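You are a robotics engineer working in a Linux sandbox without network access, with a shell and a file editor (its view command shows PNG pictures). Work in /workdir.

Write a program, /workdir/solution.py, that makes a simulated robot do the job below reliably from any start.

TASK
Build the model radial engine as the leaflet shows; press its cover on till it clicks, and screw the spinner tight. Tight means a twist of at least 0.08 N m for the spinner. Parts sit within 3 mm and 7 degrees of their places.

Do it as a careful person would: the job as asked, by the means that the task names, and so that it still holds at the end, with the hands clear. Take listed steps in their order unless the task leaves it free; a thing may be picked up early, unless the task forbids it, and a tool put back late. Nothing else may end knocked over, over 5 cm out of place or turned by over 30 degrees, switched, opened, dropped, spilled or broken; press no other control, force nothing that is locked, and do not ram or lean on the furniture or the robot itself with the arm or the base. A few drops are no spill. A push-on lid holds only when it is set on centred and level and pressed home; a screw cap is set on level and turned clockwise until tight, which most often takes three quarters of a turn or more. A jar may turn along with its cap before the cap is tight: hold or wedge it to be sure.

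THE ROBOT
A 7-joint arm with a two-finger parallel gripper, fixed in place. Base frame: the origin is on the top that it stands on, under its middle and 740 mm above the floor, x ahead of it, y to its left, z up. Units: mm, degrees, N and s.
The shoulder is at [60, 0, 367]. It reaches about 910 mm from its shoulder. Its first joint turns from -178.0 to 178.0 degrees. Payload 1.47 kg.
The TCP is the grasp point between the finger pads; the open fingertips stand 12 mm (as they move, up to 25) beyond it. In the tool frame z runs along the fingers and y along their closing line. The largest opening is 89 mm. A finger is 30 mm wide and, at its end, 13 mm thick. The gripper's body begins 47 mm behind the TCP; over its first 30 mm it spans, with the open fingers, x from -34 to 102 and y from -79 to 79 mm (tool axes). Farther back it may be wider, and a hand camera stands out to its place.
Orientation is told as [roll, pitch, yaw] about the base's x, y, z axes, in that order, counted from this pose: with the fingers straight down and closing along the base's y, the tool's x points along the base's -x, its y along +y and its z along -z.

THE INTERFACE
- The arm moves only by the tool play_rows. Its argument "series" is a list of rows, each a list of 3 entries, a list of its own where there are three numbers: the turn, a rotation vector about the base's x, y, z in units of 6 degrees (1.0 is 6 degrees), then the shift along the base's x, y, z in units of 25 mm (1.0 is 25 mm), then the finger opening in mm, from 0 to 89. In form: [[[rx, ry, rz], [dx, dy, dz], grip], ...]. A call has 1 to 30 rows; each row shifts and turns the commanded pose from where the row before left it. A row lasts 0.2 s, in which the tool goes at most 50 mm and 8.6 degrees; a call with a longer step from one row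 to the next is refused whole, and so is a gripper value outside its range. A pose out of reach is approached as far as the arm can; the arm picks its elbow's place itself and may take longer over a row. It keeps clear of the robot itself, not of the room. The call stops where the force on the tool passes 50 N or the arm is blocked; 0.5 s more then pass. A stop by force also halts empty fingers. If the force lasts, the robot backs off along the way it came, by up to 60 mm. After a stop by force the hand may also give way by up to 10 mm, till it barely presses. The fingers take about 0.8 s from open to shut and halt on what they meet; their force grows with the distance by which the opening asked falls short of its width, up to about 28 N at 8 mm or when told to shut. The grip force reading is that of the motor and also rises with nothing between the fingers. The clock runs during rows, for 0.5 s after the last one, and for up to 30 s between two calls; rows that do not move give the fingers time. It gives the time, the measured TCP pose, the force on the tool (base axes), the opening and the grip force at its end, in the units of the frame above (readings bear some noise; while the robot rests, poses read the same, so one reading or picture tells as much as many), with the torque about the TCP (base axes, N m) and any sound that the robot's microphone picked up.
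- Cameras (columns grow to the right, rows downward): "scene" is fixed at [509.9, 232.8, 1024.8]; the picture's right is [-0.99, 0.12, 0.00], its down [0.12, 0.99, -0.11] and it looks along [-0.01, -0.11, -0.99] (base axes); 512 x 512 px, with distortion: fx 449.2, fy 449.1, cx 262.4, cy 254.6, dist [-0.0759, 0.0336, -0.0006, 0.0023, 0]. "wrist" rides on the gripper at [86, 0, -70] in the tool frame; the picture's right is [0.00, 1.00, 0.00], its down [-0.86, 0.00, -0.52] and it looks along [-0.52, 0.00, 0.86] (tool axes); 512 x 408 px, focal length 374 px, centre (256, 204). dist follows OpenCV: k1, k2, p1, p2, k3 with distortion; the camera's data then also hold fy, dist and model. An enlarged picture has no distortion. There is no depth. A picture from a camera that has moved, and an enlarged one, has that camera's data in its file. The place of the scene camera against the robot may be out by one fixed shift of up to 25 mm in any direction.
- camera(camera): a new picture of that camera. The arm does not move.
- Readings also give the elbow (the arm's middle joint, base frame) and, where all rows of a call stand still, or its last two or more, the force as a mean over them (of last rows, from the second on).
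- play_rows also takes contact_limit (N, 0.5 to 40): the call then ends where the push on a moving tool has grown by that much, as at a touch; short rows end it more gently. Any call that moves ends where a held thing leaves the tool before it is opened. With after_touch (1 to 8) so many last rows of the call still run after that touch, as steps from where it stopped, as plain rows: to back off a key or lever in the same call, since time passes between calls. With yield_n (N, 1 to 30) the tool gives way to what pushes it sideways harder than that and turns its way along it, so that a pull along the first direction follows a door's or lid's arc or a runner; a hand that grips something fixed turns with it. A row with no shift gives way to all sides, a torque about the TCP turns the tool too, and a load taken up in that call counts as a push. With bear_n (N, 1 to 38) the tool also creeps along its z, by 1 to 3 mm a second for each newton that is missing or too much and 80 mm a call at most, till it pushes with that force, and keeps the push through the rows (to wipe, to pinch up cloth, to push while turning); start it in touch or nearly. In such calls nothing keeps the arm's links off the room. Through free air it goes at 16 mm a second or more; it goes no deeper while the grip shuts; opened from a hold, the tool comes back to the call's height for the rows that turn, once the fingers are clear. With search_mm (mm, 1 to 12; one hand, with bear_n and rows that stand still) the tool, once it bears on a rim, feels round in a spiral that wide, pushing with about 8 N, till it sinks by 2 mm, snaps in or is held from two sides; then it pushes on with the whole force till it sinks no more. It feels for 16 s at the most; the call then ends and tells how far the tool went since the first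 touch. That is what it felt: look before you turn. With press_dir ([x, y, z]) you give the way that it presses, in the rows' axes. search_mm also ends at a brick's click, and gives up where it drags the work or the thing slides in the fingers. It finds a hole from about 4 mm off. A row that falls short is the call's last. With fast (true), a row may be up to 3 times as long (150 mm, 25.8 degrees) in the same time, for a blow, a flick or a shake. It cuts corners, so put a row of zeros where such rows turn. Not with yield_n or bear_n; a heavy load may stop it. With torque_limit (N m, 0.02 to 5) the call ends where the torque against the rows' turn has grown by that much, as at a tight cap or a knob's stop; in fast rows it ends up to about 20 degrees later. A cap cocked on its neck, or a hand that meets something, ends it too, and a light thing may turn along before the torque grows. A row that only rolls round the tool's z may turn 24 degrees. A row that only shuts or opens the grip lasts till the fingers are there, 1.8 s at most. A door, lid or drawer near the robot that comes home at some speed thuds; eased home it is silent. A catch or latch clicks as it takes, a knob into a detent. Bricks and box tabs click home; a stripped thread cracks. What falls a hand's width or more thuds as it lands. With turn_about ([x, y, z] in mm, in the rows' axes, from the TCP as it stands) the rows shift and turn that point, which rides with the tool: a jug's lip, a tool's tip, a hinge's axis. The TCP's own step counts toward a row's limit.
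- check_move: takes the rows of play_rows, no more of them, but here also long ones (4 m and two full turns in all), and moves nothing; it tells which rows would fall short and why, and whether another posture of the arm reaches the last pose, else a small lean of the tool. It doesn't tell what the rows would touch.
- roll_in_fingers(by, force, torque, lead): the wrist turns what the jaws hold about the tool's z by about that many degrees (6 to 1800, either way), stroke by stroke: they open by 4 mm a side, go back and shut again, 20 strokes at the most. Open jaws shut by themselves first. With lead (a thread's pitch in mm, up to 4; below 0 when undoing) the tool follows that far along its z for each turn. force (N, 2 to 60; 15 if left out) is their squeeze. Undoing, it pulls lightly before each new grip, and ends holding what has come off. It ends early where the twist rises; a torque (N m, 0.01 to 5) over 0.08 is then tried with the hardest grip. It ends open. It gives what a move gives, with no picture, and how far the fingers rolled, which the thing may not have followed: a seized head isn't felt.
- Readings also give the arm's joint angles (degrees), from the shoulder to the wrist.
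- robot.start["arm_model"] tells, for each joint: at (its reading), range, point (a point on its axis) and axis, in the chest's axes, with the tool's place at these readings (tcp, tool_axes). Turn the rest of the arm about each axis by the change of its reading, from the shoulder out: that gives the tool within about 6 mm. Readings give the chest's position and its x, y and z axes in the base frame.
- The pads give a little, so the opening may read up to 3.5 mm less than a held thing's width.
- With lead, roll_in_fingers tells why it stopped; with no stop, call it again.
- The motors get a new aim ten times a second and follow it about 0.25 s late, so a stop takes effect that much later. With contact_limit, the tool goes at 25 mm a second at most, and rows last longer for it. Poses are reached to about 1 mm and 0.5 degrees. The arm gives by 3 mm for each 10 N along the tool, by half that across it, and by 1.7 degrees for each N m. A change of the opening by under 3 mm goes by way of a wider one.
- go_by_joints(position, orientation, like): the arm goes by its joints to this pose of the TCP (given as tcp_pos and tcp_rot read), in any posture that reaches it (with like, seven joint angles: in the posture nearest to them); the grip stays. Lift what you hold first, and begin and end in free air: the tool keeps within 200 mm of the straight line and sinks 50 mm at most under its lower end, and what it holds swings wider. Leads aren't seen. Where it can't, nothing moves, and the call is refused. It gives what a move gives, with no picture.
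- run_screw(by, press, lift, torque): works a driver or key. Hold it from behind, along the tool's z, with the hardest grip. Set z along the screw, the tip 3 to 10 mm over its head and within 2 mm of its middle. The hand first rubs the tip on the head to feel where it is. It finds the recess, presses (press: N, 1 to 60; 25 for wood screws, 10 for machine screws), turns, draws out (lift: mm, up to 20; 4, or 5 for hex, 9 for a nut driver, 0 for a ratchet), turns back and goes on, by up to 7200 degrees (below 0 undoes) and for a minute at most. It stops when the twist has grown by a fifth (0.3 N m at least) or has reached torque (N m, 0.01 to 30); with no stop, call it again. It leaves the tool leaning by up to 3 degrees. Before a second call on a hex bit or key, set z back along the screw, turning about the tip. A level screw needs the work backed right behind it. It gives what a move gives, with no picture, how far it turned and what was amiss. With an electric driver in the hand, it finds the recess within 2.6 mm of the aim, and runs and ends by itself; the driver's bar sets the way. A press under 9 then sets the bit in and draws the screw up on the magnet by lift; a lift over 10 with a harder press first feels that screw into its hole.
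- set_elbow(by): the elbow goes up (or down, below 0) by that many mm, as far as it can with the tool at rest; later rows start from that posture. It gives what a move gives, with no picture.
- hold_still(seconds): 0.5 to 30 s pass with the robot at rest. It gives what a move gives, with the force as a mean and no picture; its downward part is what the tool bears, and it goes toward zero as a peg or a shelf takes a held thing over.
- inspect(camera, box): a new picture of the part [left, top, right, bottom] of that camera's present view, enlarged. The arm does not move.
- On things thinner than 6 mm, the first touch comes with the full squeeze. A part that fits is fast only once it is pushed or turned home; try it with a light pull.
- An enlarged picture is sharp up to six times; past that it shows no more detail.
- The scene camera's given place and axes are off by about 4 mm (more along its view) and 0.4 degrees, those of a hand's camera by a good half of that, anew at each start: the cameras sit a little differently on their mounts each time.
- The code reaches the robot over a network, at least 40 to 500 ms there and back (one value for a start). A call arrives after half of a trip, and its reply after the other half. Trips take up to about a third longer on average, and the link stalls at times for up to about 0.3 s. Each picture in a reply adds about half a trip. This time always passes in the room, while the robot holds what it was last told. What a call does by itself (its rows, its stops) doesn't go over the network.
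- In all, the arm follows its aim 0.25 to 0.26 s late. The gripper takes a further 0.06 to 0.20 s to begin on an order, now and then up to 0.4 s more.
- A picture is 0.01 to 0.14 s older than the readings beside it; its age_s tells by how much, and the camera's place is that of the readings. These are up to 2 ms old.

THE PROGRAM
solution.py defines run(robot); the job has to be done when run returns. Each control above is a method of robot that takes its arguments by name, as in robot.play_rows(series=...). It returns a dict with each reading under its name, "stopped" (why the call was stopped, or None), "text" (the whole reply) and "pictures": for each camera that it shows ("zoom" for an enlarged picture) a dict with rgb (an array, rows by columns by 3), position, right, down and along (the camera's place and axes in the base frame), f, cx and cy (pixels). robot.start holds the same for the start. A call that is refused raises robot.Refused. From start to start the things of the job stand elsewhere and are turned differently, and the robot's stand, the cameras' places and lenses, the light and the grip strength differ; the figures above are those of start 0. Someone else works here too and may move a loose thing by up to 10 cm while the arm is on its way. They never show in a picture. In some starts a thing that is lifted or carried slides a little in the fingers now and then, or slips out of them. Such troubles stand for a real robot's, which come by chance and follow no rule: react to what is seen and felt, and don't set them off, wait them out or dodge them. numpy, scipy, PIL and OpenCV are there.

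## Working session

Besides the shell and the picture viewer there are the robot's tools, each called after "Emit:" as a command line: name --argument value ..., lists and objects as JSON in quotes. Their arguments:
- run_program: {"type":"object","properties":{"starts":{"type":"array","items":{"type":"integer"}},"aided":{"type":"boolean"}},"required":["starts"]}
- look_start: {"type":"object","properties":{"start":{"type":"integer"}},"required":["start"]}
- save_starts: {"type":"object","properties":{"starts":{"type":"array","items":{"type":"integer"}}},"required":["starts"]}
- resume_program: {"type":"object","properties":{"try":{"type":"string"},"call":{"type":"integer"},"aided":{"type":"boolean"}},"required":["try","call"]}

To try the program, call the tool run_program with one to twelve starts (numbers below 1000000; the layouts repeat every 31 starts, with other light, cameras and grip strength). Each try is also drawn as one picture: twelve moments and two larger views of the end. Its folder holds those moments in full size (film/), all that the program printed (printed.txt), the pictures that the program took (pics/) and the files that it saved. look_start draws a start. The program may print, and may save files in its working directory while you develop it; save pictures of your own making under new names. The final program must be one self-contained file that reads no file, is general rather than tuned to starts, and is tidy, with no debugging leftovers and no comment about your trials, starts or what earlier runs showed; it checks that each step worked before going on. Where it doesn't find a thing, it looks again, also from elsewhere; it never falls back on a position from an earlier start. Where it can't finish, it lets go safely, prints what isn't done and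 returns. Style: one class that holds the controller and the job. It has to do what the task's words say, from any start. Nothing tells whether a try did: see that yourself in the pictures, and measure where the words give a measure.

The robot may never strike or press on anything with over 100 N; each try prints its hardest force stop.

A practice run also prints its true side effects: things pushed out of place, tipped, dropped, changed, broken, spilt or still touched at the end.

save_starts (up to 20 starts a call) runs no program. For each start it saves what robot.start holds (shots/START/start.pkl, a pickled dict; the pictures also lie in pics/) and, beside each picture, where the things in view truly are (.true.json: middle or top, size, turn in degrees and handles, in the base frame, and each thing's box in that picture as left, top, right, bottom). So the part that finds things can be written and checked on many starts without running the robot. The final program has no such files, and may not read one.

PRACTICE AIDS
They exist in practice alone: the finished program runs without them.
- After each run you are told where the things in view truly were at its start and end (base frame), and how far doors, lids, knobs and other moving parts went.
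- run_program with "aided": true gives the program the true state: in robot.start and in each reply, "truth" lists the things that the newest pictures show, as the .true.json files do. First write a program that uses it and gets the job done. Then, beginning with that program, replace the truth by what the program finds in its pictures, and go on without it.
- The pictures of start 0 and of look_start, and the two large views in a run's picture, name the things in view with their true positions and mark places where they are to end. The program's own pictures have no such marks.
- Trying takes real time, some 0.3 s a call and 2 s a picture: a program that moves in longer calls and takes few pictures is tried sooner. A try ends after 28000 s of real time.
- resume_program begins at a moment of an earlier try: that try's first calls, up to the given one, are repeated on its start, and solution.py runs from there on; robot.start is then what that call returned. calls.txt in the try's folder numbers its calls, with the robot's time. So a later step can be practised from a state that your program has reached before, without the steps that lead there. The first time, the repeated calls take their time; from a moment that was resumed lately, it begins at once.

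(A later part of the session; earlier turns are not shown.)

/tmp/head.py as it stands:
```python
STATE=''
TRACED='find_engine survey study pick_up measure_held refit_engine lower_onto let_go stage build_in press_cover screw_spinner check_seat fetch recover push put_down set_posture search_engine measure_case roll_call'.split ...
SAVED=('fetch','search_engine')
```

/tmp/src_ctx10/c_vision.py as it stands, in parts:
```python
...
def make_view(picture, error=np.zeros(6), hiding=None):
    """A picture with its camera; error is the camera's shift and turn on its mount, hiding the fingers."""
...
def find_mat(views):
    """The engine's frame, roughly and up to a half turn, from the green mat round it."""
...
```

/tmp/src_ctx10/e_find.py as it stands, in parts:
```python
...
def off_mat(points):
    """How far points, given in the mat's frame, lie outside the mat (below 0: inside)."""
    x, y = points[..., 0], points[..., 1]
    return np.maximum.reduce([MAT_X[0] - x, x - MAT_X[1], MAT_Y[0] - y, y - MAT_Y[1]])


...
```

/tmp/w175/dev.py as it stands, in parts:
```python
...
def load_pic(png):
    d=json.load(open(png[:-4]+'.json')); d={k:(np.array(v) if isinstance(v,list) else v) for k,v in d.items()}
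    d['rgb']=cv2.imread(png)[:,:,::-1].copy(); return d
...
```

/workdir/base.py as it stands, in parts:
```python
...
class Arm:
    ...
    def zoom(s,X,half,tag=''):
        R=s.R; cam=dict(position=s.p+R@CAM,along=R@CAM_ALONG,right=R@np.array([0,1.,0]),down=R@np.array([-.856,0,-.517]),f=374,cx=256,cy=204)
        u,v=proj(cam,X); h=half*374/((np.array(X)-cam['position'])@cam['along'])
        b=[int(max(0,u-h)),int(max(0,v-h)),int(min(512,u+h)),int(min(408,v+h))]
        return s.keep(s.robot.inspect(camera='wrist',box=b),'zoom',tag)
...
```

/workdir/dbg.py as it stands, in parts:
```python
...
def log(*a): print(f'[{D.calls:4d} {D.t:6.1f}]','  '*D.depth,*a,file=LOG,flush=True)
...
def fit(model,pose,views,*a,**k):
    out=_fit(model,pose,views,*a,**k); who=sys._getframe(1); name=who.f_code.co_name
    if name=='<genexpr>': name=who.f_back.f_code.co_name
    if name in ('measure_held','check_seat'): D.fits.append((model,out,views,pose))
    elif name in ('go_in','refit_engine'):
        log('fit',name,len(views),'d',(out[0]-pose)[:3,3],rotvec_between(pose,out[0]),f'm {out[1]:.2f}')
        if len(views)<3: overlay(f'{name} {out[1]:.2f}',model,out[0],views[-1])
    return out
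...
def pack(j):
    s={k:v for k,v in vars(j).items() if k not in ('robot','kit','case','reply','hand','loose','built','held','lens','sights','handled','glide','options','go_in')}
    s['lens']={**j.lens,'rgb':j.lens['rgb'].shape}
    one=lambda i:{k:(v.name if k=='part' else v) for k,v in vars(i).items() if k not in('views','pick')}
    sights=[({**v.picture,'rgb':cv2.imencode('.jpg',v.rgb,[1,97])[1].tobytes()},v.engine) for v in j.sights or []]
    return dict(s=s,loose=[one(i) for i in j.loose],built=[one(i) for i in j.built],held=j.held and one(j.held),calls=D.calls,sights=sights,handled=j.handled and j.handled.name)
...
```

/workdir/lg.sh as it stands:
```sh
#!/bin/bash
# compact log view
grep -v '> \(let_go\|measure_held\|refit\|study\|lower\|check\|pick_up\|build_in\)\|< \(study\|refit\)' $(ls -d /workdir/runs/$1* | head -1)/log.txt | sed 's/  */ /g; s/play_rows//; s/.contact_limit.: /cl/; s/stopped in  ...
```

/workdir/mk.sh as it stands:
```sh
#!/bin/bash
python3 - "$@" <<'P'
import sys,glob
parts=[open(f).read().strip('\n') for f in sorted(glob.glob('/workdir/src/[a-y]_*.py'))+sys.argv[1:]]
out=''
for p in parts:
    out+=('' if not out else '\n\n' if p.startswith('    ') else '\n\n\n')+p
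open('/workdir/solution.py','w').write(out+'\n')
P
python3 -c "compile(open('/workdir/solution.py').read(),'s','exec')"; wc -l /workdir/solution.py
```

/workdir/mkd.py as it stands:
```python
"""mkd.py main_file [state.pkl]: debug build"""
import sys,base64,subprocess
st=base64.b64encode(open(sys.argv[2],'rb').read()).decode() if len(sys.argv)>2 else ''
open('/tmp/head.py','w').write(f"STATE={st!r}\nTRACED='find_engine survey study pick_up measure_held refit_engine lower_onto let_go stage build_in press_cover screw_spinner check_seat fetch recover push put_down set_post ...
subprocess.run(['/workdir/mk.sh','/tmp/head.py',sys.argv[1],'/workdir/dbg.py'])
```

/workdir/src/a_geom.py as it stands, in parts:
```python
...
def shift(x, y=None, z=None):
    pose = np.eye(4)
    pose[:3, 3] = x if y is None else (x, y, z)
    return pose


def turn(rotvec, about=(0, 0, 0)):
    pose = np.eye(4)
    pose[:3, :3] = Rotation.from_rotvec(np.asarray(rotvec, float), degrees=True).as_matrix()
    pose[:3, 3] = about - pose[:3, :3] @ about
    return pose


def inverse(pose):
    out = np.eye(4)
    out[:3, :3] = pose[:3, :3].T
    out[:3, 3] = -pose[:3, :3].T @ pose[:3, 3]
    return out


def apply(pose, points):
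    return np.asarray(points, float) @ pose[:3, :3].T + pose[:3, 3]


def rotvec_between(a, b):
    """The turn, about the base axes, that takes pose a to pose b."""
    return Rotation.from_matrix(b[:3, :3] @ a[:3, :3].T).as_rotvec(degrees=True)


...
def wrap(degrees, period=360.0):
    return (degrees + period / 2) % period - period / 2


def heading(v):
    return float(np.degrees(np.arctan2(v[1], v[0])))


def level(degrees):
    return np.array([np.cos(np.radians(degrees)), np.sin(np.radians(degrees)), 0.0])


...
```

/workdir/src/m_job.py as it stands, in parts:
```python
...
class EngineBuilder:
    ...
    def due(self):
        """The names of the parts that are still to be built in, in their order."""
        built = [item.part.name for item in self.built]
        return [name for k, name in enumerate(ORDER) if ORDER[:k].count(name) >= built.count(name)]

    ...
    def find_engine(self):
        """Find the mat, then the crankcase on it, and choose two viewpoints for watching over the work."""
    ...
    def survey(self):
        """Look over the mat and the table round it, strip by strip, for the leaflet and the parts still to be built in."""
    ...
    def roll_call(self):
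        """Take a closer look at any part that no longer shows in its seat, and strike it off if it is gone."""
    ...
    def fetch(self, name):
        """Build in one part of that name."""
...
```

```bash
cd /workdir && sed -i "s/elif name in ('go_in','refit_engine'):/elif name in ('go_in','fitted'):\n        name=name.replace('fitted','refit_engine')/; s/'glide','options','go_in')}/'glide','options','go_in','pick_up','travel')}/" dbg.py && sed -i "s/roll_call'.split/roll_call follow_mat'.split/" mkd.py && cat > x.py <<'E'
from dev import *
import re,os
out=[]
for r in sorted(glob.glob('runs/04[14]_start*')):
    L=open(r+'/log.txt').read().split('\n'); calls=open(r+'/calls.txt').read().strip().split('\n')
    shots=[int(c.split()[0]) for c in calls if c.split()[-1]=='inspect']; files=sorted(glob.glob(r+'/pics/*zoom.png'),key=lambda f:int(os.path.basename(f).split('_')[0]))
    if len(shots)!=len(files): print(r,'count',len(shots),len(files))
    sts=sorted(glob.glob(r+'/state*.pkl'))
    if not sts: continue
    st=pickle.load(open(sts[0],'rb'))['s']
    for l in [l for l in L if '> survey' in l][:4]:
        c=int(l[1:5]); idx=[k for k,s in enumerate(shots) if s>c][:6]
        if len(idx)<6 or idx[-1]>=len(files): continue
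        views=[make_view(load_pic(files[k]),st['camera_error']) for k in idx]
        t=time.time(); f=find_mat(views)
        print(r[5:],c,(f-st['engine'])[:2,3].round(),round(wrap(heading(f[:3,0])-heading(st['engine'][:3,0]))),round(time.time()-t,1))
E
python3 x.py
```

```text
041_start156 25 [0. 1.] 0 4.3
041_start156 644 [0. 1.] 0 3.9
041_start157 25 [ 1. -0.] 0 3.6
041_start157 203 [ 1. -0.] 0 3.2
041_start157 311 [ 1. -0.] 0 4.0
041_start158 25 [ 0. -1.] 0 3.6
041_start158 111 [ 0. -1.] 0 3.8
041_start159 25 [-1. -0.] 0 3.2
041_start161 25 [-1.  0.] 0 3.3
041_start161 381 [-1.  0.] 0 3.0
041_start162 25 [-0.  1.] 0 3.3
041_start164 25 [-0. -1.] 0 2.9
041_start164 612 [-0. -1.] 0 3.3
041_start165 25 [-0. -0.] 0 2.9
041_start165 566 [-0. -0.] 0 3.0
041_start165 584 [-0. -0.] 0 2.5
041_start165 602 [-0. -0.] 0 2.9
041_start166 25 [-1. -6.] 0 2.6
041_start166 183 [-1. -6.] 0 3.9
041_start166 564 [-1. -6.] 0 3.1
041_start167 25 [0. 0.] -1 3.9
041_start167 334 [0. 0.] -1 3.4
041_start167 634 [0. 0.] -1 3.8
041_start168 25 [-1.  1.] 0 3.1
041_start168 530 [-1.  1.] 0 3.2
041_start170 25 [-0. -0.] 0 2.8
041_start170 222 [-0. -0.] 0 2.8
044_start161 25 [-1.  0.] 0 2.6
044_start161 671 [-1.  0.] 0 3.5
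044_start165 25 [-0. -0.] 0 3.4
044_start170 25 [-0. -0.] 0 3.8
044_start170 49 [-0. -0.] 0 3.4
044_start188 25 [-1.  1.] 0 3.8
044_start189 25 [-0. -0.] 0 3.1
044_start190 25 [0. 1.] 0 3.6
044_start193 25 [-0. -1.] 0 3.4
044_start193 131 [-0. -1.] 0 3.4
044_start194 25 [-0.  1.] 0 3.4
044_start194 441 [-0.  1.] 0 3.6
044_start195 25 [ 0. -0.] 0 3.3
044_start195 58 [-65.   5.] 0 4.0
044_start195 87 [-65.   5.] 0 3.4
044_start195 119 [-65.   5.] 0 4.1
044_start197 25 [-1. -6.] 0 3.6
044_start199 25 [1. 0.] 0 3.6
```

```bash
cd /workdir && cat > main10.py <<'E'
def main(j):
    j.find_engine(); j.survey()
    rng=np.random.default_rng(int(abs(j.engine[0,3])*1000)%1000)
    def jolt():
        M=shift(level(rng.uniform(0,360))*rng.uniform(55,100))@turn(Z*rng.uniform(-6,6),j.engine[:3,3])
        log('NOTE JOLT',(M@j.engine-j.engine)[:3,3],rotvec_between(np.eye(4),M))
        for i in j.loose:
            if off_mat(apply(inverse(j.mat),i.middle))<0: i.pose,i.middle,i.studied=M@i.pose,apply(M,i.middle),False
        j.engine,j.mat,j.posts=M@j.engine,M@j.mat,[M@p for p in j.posts]
        for v in j.sights: v.eye,v.axes,v.engine=apply(M,v.eye),v.axes@M[:3,:3].T,M@v.engine
        return M
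    done=set()
    build_in,check_seat=j.build_in,j.check_seat
    def b(berth):
        n=len(j.built)
        if n in (0,4,14) and n not in done: done.add(n); berth=jolt()@berth
        return build_in(berth)
    def c(part,seat):
        n=len(j.built)
        if n in (2,9,15) and n not in done: done.add(n); jolt()
        return check_seat(part,seat)
    EngineBuilder.build_in=lambda s,berth:b(berth); EngineBuilder.check_seat=lambda s,p,q:c(p,q)
    while j.due():
        j.roll_call()
        if len(j.built) in (6,12,17): jolt()
        j.fetch(j.due()[0])
E
python3 mkd.py main10.py
```

```text
2124 /workdir/solution.py
```

Emit:
run_program --starts '[186,187,191,200]'

```text
start 186: the program ran to its end; ended at 2964 s after 1393 calls; force stops 0; side effects: none; picture: runs/045_start186/film.png
truly, at the start (base frame, mm): exhaust ring middle [774.0, -77.0, 16.0], turned 169.0 degrees; finned cylinder middle [486.0, 175.0, 21.0], turned 170.0 degrees; finned cylinder middle [243.0, -38.0, 21.0], turned 33.0 degrees; finned cylinder middle [454.0, 235.0, 11.0], turned 164.0 degrees; finned cylinder middle [354.0, 166.0, 21.0], turned 123.0 degrees; finned cylinder middle [365.0, 10.0, 21.0], turned -29.0 degrees; finned cylinder middle [330.0, 72.0, 21.0], turned 167.0 degrees; finned cylinder middle [274.0, 170.0, 21.0], turned 166.0 degrees; ignition ring middle [594.0, 207.0, 16.0], turned -167.0 degrees; large gear middle [653.0, -113.0, 15.0], turned -135.0 degrees; small gear middle [407.0, 184.0, 15.0], turned 51.0 degrees; small gear middle [437.0, 132.0, 15.0], turned 147.0 degrees; small gear middle [673.0, -68.0, 15.0], turned -165.0 degrees; gear housing middle [683.0, 111.0, 22.0], turned 90.0 degrees; propeller middle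 [330.0, -87.0, 16.0], turned 180.0 degrees; hub plate middle [526.0, -65.0, 19.0], turned 180.0 degrees
truly, at the end (base frame, mm): exhaust ring middle [521.0, 71.0, 32.0], turned -180.0 degrees; finned cylinder middle [470.0, 82.0, 56.0], turned 168.0 degrees; finned cylinder middle [541.0, 117.0, 56.0], turned 65.0 degrees; finned cylinder middle [520.0, 20.0, 56.0], turned -90.0 degrees; finned cylinder middle [569.0, 83.0, 56.0], turned 13.0 degrees; finned cylinder middle [559.0, 39.0, 56.0], turned -38.0 degrees; finned cylinder middle [480.0, 38.0, 56.0], turned -141.0 degrees; finned cylinder middle [497.0, 116.0, 56.0], turned 116.0 degrees; ignition ring middle [519.0, 70.0, 76.0], turned -154.0 degrees; large gear middle [572.0, 118.0, 31.0], turned 154.0 degrees; small gear middle [530.0, 84.0, 82.0], turned 55.0 degrees; small gear middle [526.0, 54.0, 82.0], turned -117.0 degrees; small gear middle [673.0, -67.0, 15.0], turned -164.0 degrees; gear housing middle [683.0, 112.0, 22.0], turned 90.0 degrees; hub plate middle [526.0, -64.0, 19.0], turned -180.0 degrees; crankcase cover middle [519.0, 70.0, 78.0], turned 81.0 degrees
io/opencv/modules/imgproc/src/imgwarp.cpp:1703: error: (-215:Assertion failed) !_map1.empty() in function 'remap'
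; trying again
OpenCV(4.12.0) /io/opencv/modules/imgproc/src/imgwarp.cpp:1703: error: (-215:Assertion failed) !_map1.empty() in function 'remap'
; trying again
OpenCV(4.12.0) /io/opencv/modules/imgproc/src/imgwarp.cpp:1703: error: (-215:Assertion failed) !_map1.empty() in function 'remap'
; trying again
OpenCV(4.12.0) /io/opencv/modules/imgproc/src/imgwarp.cpp:1703: error: (-215:Assertion failed) !_map1.empty() in function 'remap'
; trying again
OpenCV(4.12.0) /io/opencv/modules/imgproc/src/imgwarp.cpp:1703: error: (-215:Assertion failed) !_map1.empty() in function 'remap'
; trying again
OpenCV(4.12.0) /io/opencv/modules/imgproc/src/imgwarp.cpp:1703: error: (-215:Assertion failed) !_map1.empty() in function 'remap'
; trying again
OpenCV(4.12.0) /io/opencv/modules/imgproc/src/imgwarp.cpp:1703: error: (-215:Assertion failed) !_map1.empty() in function 'remap'
; trying again
OpenCV(4.12.0) /io/opencv/modules/imgproc/src/imgwarp.cpp:1703: error: (-215:Assertion failed) !_map1.empty() in function 'remap'
; trying again
OpenCV(4.12.0) /io/opencv/modules/imgproc/src/imgwarp.cpp:1703: error: (-215:Assertion failed) !_map1.empty() in function 'remap'
; trying again
OpenCV(4.12.0) /io/opencv/modules/imgproc/src/imgwarp.cpp:1703: error: (-215:Assertion failed) !_map1.empty() in function 'remap'
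; trying again
OpenCV(4.12.0) /io/opencv/modules/imgproc/src/imgwarp.cpp:1703: error: (-215:Assertion failed) !_map1.empty() in function 'remap'
; trying again
OpenCV(4.12.0) /io/opencv/modules/imgproc/src/imgwarp.cpp:1703: error: (-215:Assertion failed) !_map1.empty() in function 'remap'
; trying again
OpenCV(4.12.0) /io/opencv/modules/imgproc/src/imgwarp.cpp:1703: error: (-215:Assertion failed) !_map1.empty() in function 'remap'
; trying again
OpenCV(4.12.0) /io/opencv/modules/imgproc/src/imgwarp.cpp:1703: error: (-215:Assertion failed) !_map1.empty() in function 'remap'
; trying again
OpenCV(4.12.0) /io/opencv/modules/imgproc/src/imgwarp.cpp:1703: error: (-215:Assertion failed) !_map1.empty() in function 'remap'
; trying again
OpenCV(4.12.0) /io/opencv/modules/imgproc/src/imgwarp.cpp:1703: error: (-215:Assertion failed) !_map1.empty() in function 'remap'
; trying again
ile "solution.py", line 1940, in fetch
    raise RuntimeError(f"the {name} could not be built in")
RuntimeError: the small gear could not be built in

built 12 robot t 2963.6 real 4212 calls 1393

start 187: the program ran to its end; ended at 2615 s after 1155 calls; force stops 0; side effects: none; picture: runs/045_start187/film.png
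truly, at the start (base frame, mm): exhaust ring middle [839.0, 26.0, 13.0], turned -47.0 degrees; finned cylinder middle [413.0, 137.0, 21.0], turned 103.0 degrees; finned cylinder middle [428.0, 277.0, 11.0], turned 173.0 degrees; finned cylinder middle [317.0, 199.0, 21.0], turned -51.0 degrees; finned cylinder middle [494.0, 237.0, 21.0], turned 64.0 degrees; finned cylinder middle [245.0, 232.0, 21.0], turned 161.0 degrees; finned cylinder middle [314.0, 117.0, 21.0], turned -167.0 degrees; finned cylinder middle [221.0, 63.0, 21.0], turned -10.0 degrees; ignition ring middle [825.0, 185.0, 15.0], turned 101.0 degrees; large gear middle [617.0, 273.0, 5.0], turned -19.0 degrees; small gear middle [491.0, -59.0, 15.0], turned 158.0 degrees; small gear middle [556.0, 206.0, 15.0], turned 157.0 degrees; small gear middle [608.0, 227.0, 15.0], turned -114.0 degrees; gear housing middle [720.0, 213.0, 22.0], turned -180.0 degrees; propeller middle [330.0, -37.0, 16.0], turned -180.0 degrees; hub plate middle [526.0, -15.0, 19.0], turned -180.0 degrees
truly, at the end (base frame, mm): exhaust ring middle [520.0, 121.0, 32.0], turned -180.0 degrees; finned cylinder middle [470.0, 131.0, 56.0], turned 167.0 degrees; finned cylinder middle [480.0, 89.0, 56.0], turned -141.0 degrees; finned cylinder middle [498.0, 166.0, 56.0], turned 116.0 degrees; finned cylinder middle [569.0, 131.0, 56.0], turned 13.0 degrees; finned cylinder middle [520.0, 69.0, 56.0], turned -90.0 degrees; finned cylinder middle [560.0, 88.0, 56.0], turned -39.0 degrees; finned cylinder middle [542.0, 165.0, 56.0], turned 64.0 degrees; ignition ring middle [520.0, 121.0, 75.0], turned -178.0 degrees; gear housing middle [520.0, 120.0, 88.0], turned 170.0 degrees; propeller middle [519.0, 119.0, 105.0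], turned 180.0 degrees; hub plate middle [520.0, 120.0, 112.0], turned -140.0 degrees; crankcase cover middle [520.0, 120.0, 77.0], turned 180.0 degrees; spinner middle [520.0, 120.0, 128.0], turned -10.0 degrees; crankcase middle [520.0, 120.0, 68.0], turned 180.0 degrees; engine kit board middle [520.0, 95.0, 9.0], turned -180.0 degrees
the crankcase is not where it was; trying again
the cylinder is not where it was; trying again
the cylinder does not sit in its place; trying again
the crankcase is not where it was; trying again
the crankcase is not where it was; trying again
the cylinder is not where it was; trying again
the ignition ring does not sit in its place; trying again
the small gear is not where it was; trying again
the arm was stopped (stopped in row 9: the held thing left the tool; the commanded pose is now the measured one); trying again
OpenCV(4.12.0) /io/opencv/modules/imgproc/src/imgwarp.cpp:1703: error: (-215:Assertion failed) !_map1.empty() in function 'remap'
; trying again
not enough values to unpack (expected 2, got 0); trying again
the crankcase is not where it was; trying again
the propeller does not sit in its place; trying again
the spinner is not where it was; trying again
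built 18 robot t 2614.0 real 4150 calls 1155

start 191: the program ran to its end; ended at 2396 s after 957 calls; force stops 0; side effects: none; picture: runs/045_start191/film.png
truly, at the start (base frame, mm): exhaust ring middle [729.0, -19.0, 16.0], turned -4.0 degrees; finned cylinder middle [476.0, -38.0, 21.0], turned 90.0 degrees; finned cylinder middle [564.0, 279.0, 11.0], turned -172.0 degrees; finned cylinder middle [413.0, 73.0, 21.0], turned 92.0 degrees; finned cylinder middle [290.0, 26.0, 21.0], turned 102.0 degrees; finned cylinder middle [428.0, 281.0, 11.0], turned -146.0 degrees; finned cylinder middle [330.0, 280.0, 11.0], turned 27.0 degrees; finned cylinder middle [306.0, 108.0, 21.0], turned 12.0 degrees; ignition ring middle [815.0, 112.0, 16.0], turned 8.0 degrees; large gear middle [793.0, 211.0, 15.0], turned -107.0 degrees; small gear middle [639.0, 61.0, 15.0], turned 144.0 degrees; small gear middle [651.0, 251.0, 15.0], turned 168.0 degrees; small gear middle [434.0, 197.0, 15.0], turned 63.0 degrees; gear housing middle [711.0, 248.0, 22.0], turned 176.0 degrees; propeller middle [247.0, -43.0, 16.0], turned 88.0 degrees; hub plate middle [526.0, -15.0, 19.0], turned 180.0 degrees
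truly, at the end (base frame, mm): exhaust ring middle [520.0, 119.0, 32.0], turned 0.0 degrees; finned cylinder middle [480.0, 88.0, 56.0], turned -141.0 degrees; finned cylinder middle [470.0, 130.0, 56.0], turned 167.0 degrees; finned cylinder middle [519.0, 69.0, 56.0], turned -90.0 degrees; finned cylinder middle [559.0, 88.0, 56.0], turned -39.0 degrees; finned cylinder middle [498.0, 165.0, 56.0], turned 116.0 degrees; finned cylinder middle [569.0, 131.0, 56.0], turned 13.0 degrees; finned cylinder middle [542.0, 165.0, 56.0], turned 64.0 degrees; ignition ring middle [520.0, 119.0, 75.0], turned 2.0 degrees; gear housing middle [520.0, 119.0, 88.0], turned 164.0 degrees; propeller middle [520.0, 120.0, 105.0], turned 180.0 degrees; hub plate middle [519.0, 119.0, 112.0], turned -138.0 degrees; crankcase cover middle [520.0, 119.0, 77.0], turned 180.0 degrees; spinner middle [520.0, 119.0, 128.0], turned -16.0 degrees; crankcase middle [520.0, 119.0, 68.0], turned 180.0 degrees; engine kit board middle [520.0, 95.0, 9.0], turned 180.0 degrees
the crankcase is not where it was; trying again
the cylinder does not sit in its place; trying again
the cylinder is not where it was; trying again
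the crankcase is not where it was; trying again
the cylinder is not where it was; trying again
the ignition ring does not sit in its place; trying again
the small gear is not where it was; trying again
the crankcase is not where it was; trying again
the propeller does not sit in its place; trying again
the spinner is not where it was; trying again
built 18 robot t 2394.2 real 3594 calls 957

start 200: the program ran to its end; ended at 2070 s after 934 calls; force stops 0; side effects: none; picture: runs/045_start200/film.png
truly, at the start (base frame, mm): exhaust ring middle [742.0, -53.0, 16.0], turned 180.0 degrees; finned cylinder middle [302.0, 18.0, 21.0], turned -117.0 degrees; finned cylinder middle [223.0, -19.0, 21.0], turned 89.0 degrees; finned cylinder middle [388.0, -41.0, 21.0], turned -10.0 degrees; finned cylinder middle [269.0, 199.0, 21.0], turned 9.0 degrees; finned cylinder middle [354.0, 113.0, 21.0], turned 117.0 degrees; finned cylinder middle [559.0, -19.0, 21.0], turned -170.0 degrees; finned cylinder middle [471.0, 219.0, 17.0], turned -69.0 degrees; ignition ring middle [711.0, 61.0, 16.0], turned -19.0 degrees; large gear middle [708.0, 237.0, 5.0], turned -30.0 degrees; small gear middle [614.0, 218.0, 5.0], turned 122.0 degrees; small gear middle [572.0, 148.0, 15.0], turned -3.0 degrees; small gear middle [428.0, 216.0, 5.0], turned 132.0 degrees; gear housing middle [720.0, 163.0, 22.0], turned 180.0 degrees; propeller middle [330.0, -87.0, 16.0], turned 180.0 degrees; hub plate middle [526.0, -65.0, 19.0], turned 180.0 degrees
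truly, at the end (base frame, mm): exhaust ring middle [520.0, 69.0, 32.0], turned -180.0 degrees; finned cylinder middle [498.0, 116.0, 56.0], turned 116.0 degrees; finned cylinder middle [542.0, 115.0, 56.0], turned 64.0 degrees; finned cylinder middle [569.0, 81.0, 56.0], turned 13.0 degrees; finned cylinder middle [560.0, 39.0, 56.0], turned -39.0 degrees; finned cylinder middle [481.0, 38.0, 56.0], turned -141.0 degrees; finned cylinder middle [520.0, 19.0, 56.0], turned -90.0 degrees; finned cylinder middle [471.0, 81.0, 56.0], turned 167.0 degrees; ignition ring middle [520.0, 69.0, 75.0], turned 0.0 degrees; gear housing middle [520.0, 70.0, 88.0], turned -169.0 degrees; propeller middle [520.0, 70.0, 105.0], turned 180.0 degrees; hub plate middle [520.0, 70.0, 112.0], turned -141.0 degrees; crankcase cover middle [520.0, 70.0, 77.0], turned 180.0 degrees; spinner middle [520.0, 70.0, 128.0], turned 68.0 degrees; crankcase middle [520.0, 70.0, 68.0], turned 180.0 degrees; engine kit board middle [520.0, 45.0, 9.0], turned 180.0 degrees
the crankcase is not where it was; trying again
the cylinder does not sit in its place; trying again
the crankcase is not where it was; trying again
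the cylinder is not where it was; trying again
the ignition ring does not sit in its place; trying again
the small gear is not where it was; trying again
the housing is not where it was; trying again
the small gear is not where it was; trying again
the crankcase is not where it was; trying again
the propeller does not sit in its place; trying again
the spinner is not where it was; trying again
built 18 robot t 2069.3 real 3349 calls 934
```

```bash
cd /workdir; ./lg.sh 045_start186 170 | grep -v "plan plan\|fit go_in\|{} |\|go_by_joints\|set_posture\|picked w" | awk -F'[][ ]+' '$2>=440 && $2<=800' | head -150
```

```text
[442 909.5] > follow_mat 
[442 909.5] ignit 595,206 t16 m60; prope 331,-87 t1 m75; housi 684,110 t1 m55; spinn 610,-85 t1 m81; cover 772,98 t0 m56; hub p 527,-65 t2 m91; large 651,-118 t13 m66; sm
[448 939.6] locate cover [770.87 96.98 9.44] yaw 40.9 tilt 0.1 m 0.63 off [-0.63 -0.77 1.1] sunk 0.66 green 0.0
[458 959.5]  2 {cl4} | p [517.8, 69.7, 161.7] F [0.0, 0.9, 0.3] w 59.8 
[459 959.5] hfit [-0.27 -0.28 0.02] [-0.05 0.02 0.16] 0.47 [243, 270, 262, 217, 218, 219, 226, 214, 217]
[460 959.5] fit refit_engine 1 d [-0.3 0.48 -0.] [-0. 0. 0.08] m 0.49
[463 970.8]  28 {cl6} | p [516.6, 69.3, 92.8] F [-0.3, 0.4, 3.2] w 59.8 
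[463 970.8] < lower_onto 0.5421450522644307
[463 970.8] > press_cover
[466 973.7] < press_cover True
[477 987.8] fit refit_engine 2 d [0.35 -0.35 -0.] [0. 0. -0.14] m 0.18
[477 987.8] fit refit_engine 2 d [-0.64 0.66 -0.] [0. 0. -0.19] m 0.18
[477 987.8] fit refit_engine 2 d [-0.54 0.42 0.] [-0. -0. 0.17] m 0.15
[477 987.8] SEAT [-0.16 -0.03 0.24] yaw -0.5 tilt 0.2 [0.53] True 0
[477 987.8] > roll_call
[477 987.8] > fetch ignition ring
[483 1003.5] locate ignition ring [594.25 204.82 10.19] yaw 12.9 tilt 15.4 m 0.57 off [-0.39 -0.79 0.52] sunk -0.14 green 0.0
[493 1029.4]  3 {cl4} | p [520.5, 68.8, 102.4] F [0.1, 0.4, 0.0] w 75.6 
[494 1029.4] hfit [0.31 -0.4 -0.05] [0.36 -0.03 -0.14] 0.42 [269, 283, 116, 259, 258, 263, 266, 252, 257]
[495 1029.4] fit refit_engine 1 d [-0.24 -0.42 0.] [-0. -0. 0.22] m 0.41
[498 1037.9]  10 {cl6} | p [520.0, 69.1, 86.9] F [-0.7, 0.8, 5.4] w 75.6 
[498 1037.9] < lower_onto 0.6253873247218564
[501 1042.7] NOTE JOLT [63.29 14.66 0.] [0. 0. 3.24]
[509 1051.0] fit refit_engine 2 d [-0.2 0.19 -0.] [0. 0. -0.17] m 0.06
[509 1051.0] fit refit_engine 2 d [0.35 -0.26 -0.] [0. 0. 0.57] m 0.09
[509 1051.0] fit refit_engine 2 d [-0.45 -0.24 0.] [0. -0. 0.38] m 0.07
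[509 1051.0] !! check_seat RuntimeError('the ignition ring does not sit in its place') w 88.8 [601.2, 63.1, 254.0]
[509 1051.0] !! build_in RuntimeError('the ignition ring does not sit in its place') w 88.8 [601.2, 63.1, 254.0]
[509 1051.0] > recover
[509 1051.0] > survey
[522 1070.7] > follow_mat 
[522 1070.7] fit refit_engine 6 d [-0.61 -0.91 0.] [-0. -0. -0.9] m 0.12
[522 1070.7] fit refit_engine 6 d [-0.44 0.48 -0.] [0. 0. 0.11] m 0.45
[522 1070.7] fit refit_engine 6 d [-0.41 0.47 0.] [0. -0. -1.17] m 0.43
[522 1070.7] prope 331,-88 t0 m76; housi 684,110 t1 m60; hub p 526,-66 t7 m84; spinn 610,-85 t1 m80; small 674,-69 t3 m53; large 654,-114 t2 m58; small 407,184 t4 m49; sm
[522 1070.7] > search_engine ignition ring
[528 1109.6] fit refit_engine 2 d [-0. -0.15 -0.] [-0. 0. 0.07] m 0.39
[528 1109.6] NOTE lumps ignition ring [array([5., -7., 63.])] [16132, 10761]
[534 1121.6] best tumbled [520.74 69.3 68.97] yaw -0.9 tilt 0.3 0.49
[534 1121.6] NOTE stranded [0.19 -0.04 0.87] yaw -1.1 tilt 0.3 [0.49] True 0.98
[534 1121.6] > roll_call
[534 1121.6] > fetch small gear
[540 1158.3] locate small gear [437.2 131.56 10.22] yaw 2.4 tilt 0.2 m 0.44 off [-0.33 0.11 -0.43] sunk -0.21 green 0.0
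[550 1181.5]  3 {cl4} | p [515.2, 45.0, 124.5] F [0.4, -0.4, 0.3] w 13.7 
[551 1181.5] hfit [0.43 0.01 -0.01] [-0. 0. -0.16] 0.54 [54, 53]
[552 1181.5] fit refit_engine 1 d [-0.34 -0.09 0.] [0. -0. -0.33] m 0.43
[555 1188.6]  13 {cl6} | STOP13 p [516.0, 44.2, 104.0] F [-0.5, 0.3, 1.7] w 13.7 
[556 1189.9] < lower_onto 1.1596163551402299
[567 1202.6] fit refit_engine 2 d [0.2 -0.03 0.] [0. 0. 0.32] m 0.46
[567 1202.6] SEAT [0.35 0.26 0.46] yaw 0.0 tilt 0.2 [0.38] True 0
[567 1202.6] > roll_call
[567 1202.6] > fetch small gear
[573 1215.9] locate small gear [407.23 183.4 10.27] yaw 1.9 tilt 0.1 m 0.45 off [-0.17 -0.02 -0.38] sunk -0.28 green 0.02
[583 1238.8]  3 {cl4} | p [540.7, 79.2, 127.9] F [0.2, -1.0, 0.0] w 13.9 
[584 1238.8] hfit [0.28 -0.38 -0.] [-0. -0. 0.13] 0.36 [46, 47]
[585 1238.8] fit refit_engine 1 d [-0.16 0.14 -0.] [0. 0. -0.28] m 0.44
[588 1246.1]  13 {cl6} | STOP13 p [541.2, 79.9, 106.7] F [0.1, 0.2, -0.2] w 13.9 
[588 1246.1] < lower_onto 0.6897701351928731
[599 1259.6] fit refit_engine 2 d [0.2 0.04 0.] [0. 0. 0.26] m 0.46
[599 1259.6] SEAT [-0.21 0.2 0.61] yaw -0.0 tilt 0.7 [0.39] True 0
[599 1259.6] > roll_call
[599 1259.6] NOTE JOLT [-48.37 -76.85 0.] [0. 0. -4.42]
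[599 1259.6] > fetch small gear
[605 1271.5] locate small gear [623.68 -165.91 21.29] yaw 106.2 tilt 91.6 m 0.33 off [10.06 -14.1 5.59] sunk -3.58 green 0.0
[605 1271.5] NOTE tumbled small gear [620.91 -173.18 17.1] yaw -2.0 tilt 84.1 m 0.32 off [6.53 -21.39 2.05] sunk 0.17 green 0.0
[605 1271.5] NOTE no more plans_for small gear [620.91 -173.18 17.27] yaw -2.0 tilt 84.1 t4.3
[605 1271.5] NOTE no more skewed_plans small gear [620.91 -173.18 17.27] yaw -2.0 tilt 84.1 t38.4
[605 1271.5] NOTE no more push_plans small gear [620.91 -173.18 17.27] yaw -2.0 tilt 84.1 t20.3
[611 1306.5] locate large gear [653.16 -113.51 9.71] yaw -1.2 tilt 0.2 m 0.37 off [-0.61 0. -0.21] sunk 0.35 green 0.0
[611 1306.5] tumbled: same
[618 1340.8] > stage 
[621 1345.0]  2 {cl4} | STOP1 p [575.0, 94.8, 91.1] F [0.1, 0.5, 1.6] w 18.3 
[622 1345.0] hfit [0.43 -0.61 0.29] [-1.08 3.87 -0.03] 0.24 [30, 55]
[623 1347.1]  30 {cl6} | STOP4 p [575.4, 93.8, 91.0] F [-0.3, 0.0, 1.6] w 18.3 
[625 1350.0]  30 {cl6} | STOP4 p [572.9, 94.7, 91.5] F [0.8, -0.5, 0.7] w 18.3 
[627 1352.8]  30 {cl6} | STOP4 p [572.6, 95.4, 91.4] F [0.9, 0.7, 1.9] w 18.3 
[633 1362.8] < lower_onto 53.905393317874825
[636 1367.7] NOTE no more plans_for small gear [620.91 -173.18 17.27] yaw -2.0 tilt 84.1 t3.6
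[636 1367.7] NOTE no more skewed_plans small gear [620.91 -173.18 17.27] yaw -2.0 tilt 84.1 t19.7
[636 1367.7] NOTE no more push_plans small gear [620.91 -173.18 17.27] yaw -2.0 tilt 84.1 t21.0
[642 1403.6] locate spinner [539.85 -181.81 9.73] yaw 1.6 tilt 0.5 m 0.08 off [-9.26 -13.84 -0.2] sunk 0.41 green 0.0
[642 1403.6] tumbled: same
[642 1403.6] > recover
[642 1403.6] > survey
[655 1428.8] > follow_mat 
[655 1428.8] fit refit_engine 6 d [-1.04 -0.61 -0.] [-0. 0. -0.65] m 0.07
[655 1428.8] fit refit_engine 6 d [-0.09 0.65 -0.] [0. -0. 0.92] m 0.39
[655 1428.8] fit refit_engine 6 d [-0.1 0.49 0.] [0. -0. 0.24] m 0.37
[655 1428.8] prope 331,-87 t1 m72; housi 684,111 t1 m56; hub p 527,-65 t2 m92; spinn 610,-84 t1 m80; small 674,-68 t1 m65; large 137,262 t0 m5
[655 1428.8] > search_engine large gear
[661 1467.4] fit refit_engine 2 d [-0.4 -0.63 0.] [-0. 0. -0.6] m 0.34
[661 1467.4] NOTE lumps large gear [array([14., -55., 32.]), array([16., -50., 45.])] [15724, 31637]
[670 1482.8] best tumbled [477.38 34.04 51.69] yaw 24.6 tilt 70.9 0.94
[670 1482.8] !! search_engine error("OpenCV(4.12.0) /io/opencv/modules/imgproc/src/imgwarp.cpp:1703: error: (-215:Assertion failed) !_map1.empty() in function 'remap'\n")
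[670 1482.8] !! recover error("OpenCV(4.12.0) /io/opencv/modules/imgproc/src/imgwarp.cpp:1703: error: (-215:Assertion failed) !_map1.empty() in function 'remap'\n") w 88.
[670 1482.8] > recover
[670 1482.8] > survey
[683 1501.4] > follow_mat 
[683 1501.4] prope 331,-87 t0 m74; housi 683,111 t0 m58; spinn 610,-84 t2 m77; hub p 527,-66 t5 m70; small 674,-69 t4 m56; large 137,262 t0 m5
[683 1501.4] > search_engine large gear
[689 1527.2] fit refit_engine 2 d [-0.15 0.05 0.] [0. 0. 0.04] m 0.33
[689 1527.2] NOTE lumps large gear [array([15., -54., 36.]), array([16., -48., 50.])] [14913, 15944]
[695 1539.0] best tumbled [481.07 36.39 55.83] yaw 15.5 tilt 69.1 0.89
[695 1539.0] !! search_engine error("OpenCV(4.12.0) /io/opencv/modules/imgproc/src/imgwarp.cpp:1703: error: (-215:Assertion failed) !_map1.empty() in function 'remap'\n")
[695 1539.0] !! recover error("OpenCV(4.12.0) /io/opencv/modules/imgproc/src/imgwarp.cpp:1703: error: (-215:Assertion failed) !_map1.empty() in function 'remap'\n") w 88.
[695 1539.0] > recover
[695 1539.0] > survey
[708 1557.4] > follow_mat 
[708 1557.4] prope 331,-87 t0 m74; housi 684,111 t1 m58; hub p 527,-65 t2 m91; spinn 610,-84 t1 m78; small 674,-68 t2 m60; large 137,262 t0 m5
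[708 1557.4] > search_engine large gear
[717 1582.3] fit refit_engine 2 d [0.18 0. 0.] [0. 0. -0.17] m 0.33
[717 1582.3] NOTE lumps large gear [array([15., -53., 38.]), array([7., -37., 78.])] [37634, 16139]
[723 1591.0] best tumbled [472.81 53.64 30.21] yaw 26.3 tilt 90.4 0.73
[723 1591.0] !! search_engine error("OpenCV(4.12.0) /io/opencv/modules/imgproc/src/imgwarp.cpp:1703: error: (-215:Assertion failed) !_map1.empty() in function 'remap'\n")
[723 1591.0] !! recover error("OpenCV(4.12.0) /io/opencv/modules/imgproc/src/imgwarp.cpp:1703: error: (-215:Assertion failed) !_map1.empty() in function 'remap'\n") w 88.
[723 1591.0] > recover
[723 1591.0] > survey
[736 1608.5] > follow_mat 
[736 1608.5] prope 331,-87 t0 m77; housi 683,111 t1 m50; hub p 527,-65 t7 m86; spinn 610,-84 t1 m78; small 673,-69 t6 m59; large 137,262 t0 m5
[736 1608.5] > search_engine large gear
[742 1628.8] fit refit_engine 2 d [-0.07 0.01 0.] [0. 0. 0.05] m 0.32
[742 1628.8] NOTE lumps large gear [array([15., -57., 30.]), array([16., -51., 43.])] [15006, 16440]
[748 1640.2] best tumbled [473.1 30.7 44.77] yaw 22.9 tilt 63.6 0.65
[748 1640.2] !! search_engine error("OpenCV(4.12.0) /io/opencv/modules/imgproc/src/imgwarp.cpp:1703: error: (-215:Assertion failed) !_map1.empty() in function 'remap'\n")
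[748 1640.2] !! recover error("OpenCV(4.12.0) /io/opencv/modules/imgproc/src/imgwarp.cpp:1703: error: (-215:Assertion failed) !_map1.empty() in function 'remap'\n") w 88.
[748 1640.2] > recover
[748 1640.2] > survey
[761 1657.0] > follow_mat 
[761 1657.0] prope 331,-87 t0 m76; housi 683,111 t1 m52; hub p 527,-66 t7 m87; spinn 610,-84 t1 m78; small 673,-69 t5 m56; large 137,262 t0 m5
[761 1657.0] > search_engine large gear
[770 1680.6] fit refit_engine 2 d [0.03 0.02 0.] [0. 0. -0.05] m 0.34
[770 1680.6] NOTE lumps large gear [array([15., -54., 36.]), array([16., -48., 51.])] [35743, 15013]
[776 1692.5] best tumbled [481.75 36.64 54.57] yaw 24.0 tilt 71.7 0.72
[776 1692.5] !! search_engine error("OpenCV(4.12.0) /io/opencv/modules/imgproc/src/imgwarp.cpp:1703: error: (-215:Assertion failed) !_map1.empty() in function 'remap'\n")
[776 1692.5] !! recover error("OpenCV(4.12.0) /io/opencv/modules/imgproc/src/imgwarp.cpp:1703: error: (-215:Assertion failed) !_map1.empty() in function 'remap'\n") w 88.
[776 1692.5] > recover
[776 1692.5] > survey
[789 1710.2] > follow_mat 
[789 1710.2] prope 331,-87 t0 m74; housi 683,111 t1 m56; spinn 610,-84 t2 m78; hub p 527,-66 t5 m70; small 674,-68 t5 m56; large 137,262 t0 m5
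[789 1710.2] > search_engine large gear
[795 1731.0] fit refit_engine 2 d [0.02 -0.17 0.] [0. 0. -0.12] m 0.30
[795 1731.0] NOTE lumps large gear [array([15., -56., 32.]), array([16., -50., 45.])] [18306, 14805]
```

View /workdir/runs/045_start186/film.png

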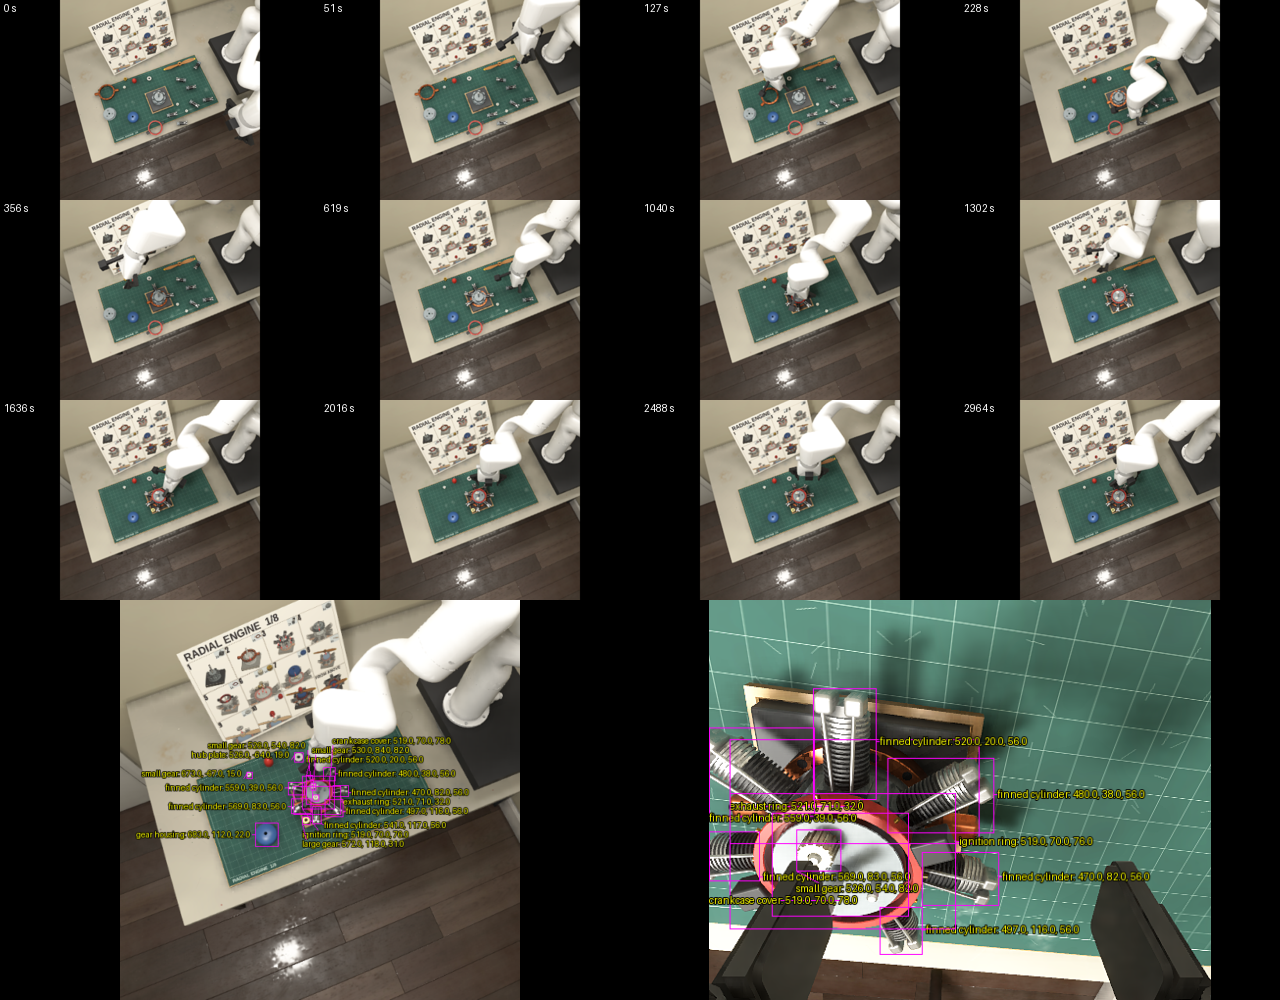

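```bash
cd /workdir && ./lg.sh 045_start187 170 | grep -v "plan plan\|fit go_in\|{} |\|go_by_joints\|set_posture\|picked w" | grep -n -B22 -A22 "not enough" | head -90; for f in runs/04[014]*/log.txt; do awk '/> stage/{s=1} s&&/< lower_onto/{printf "%.1f ", $NF; s=0}' $f; done; echo; grep -h "contact_limit': 4" runs/045_*/log.txt | grep -c stopped;  grep -h "contact_limit': 4" runs/045_*/log.txt | wc -l; grep  "contact_limit': 4" runs/045_*/log.txt | grep stopped | cut -c1-200
```

```text
-0.4 -0.9 -0.1 -0.4 -0.6 -0.3 -0.4 0.4 0.1 -0.3 0.1 -0.5 -0.2 -0.3 -0.7 -0.5 -1.5 -0.2 -0.2 -0.2 0.0 0.5 0.2 0.3 0.5 0.3 -0.0 -0.1 0.5 0.2 0.0 -0.8 0.0 0.4 0.5 -0.1 -0.1 0.3 -0.0 0.2 0.4 0.7 1.5 -0.2 -0.2 -0.1 0.0 0.5 -0.0 2.0 0.8 -0.2 -0.5 -0.2 -0.5 0.2 0.3 0.5 -0.1 0.0 0.4 -0.2 0.2 0.5 0.5 -0.1 0.1 0.7 -0.1 -0.5 0.2 0.3 0.7 -0.3 0.2 0.2 0.2 -1.1 0.4 0.3 0.6 0.7 0.3 0.0 1.2 0.0 0.4 0.1 0.2 0.7 1.1 0.2 0.2 
2
111
runs/045_start186/log.txt:[ 621 1345.0]      play_rows 2 {'contact_limit': 4} | stopped in row 1: the force on the tool  p [575.0, 94.8, 91.1] F [0.1, 0.5, 1.6] w 18.3 
runs/045_start187/log.txt:[  76  176.5]      play_rows 4 {'contact_limit': 4} | stopped in row 4: the force on the tool  p [507.2, 96.9, 110.0] F [-0.6, -0.3, 1.1] w 14.0 
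```

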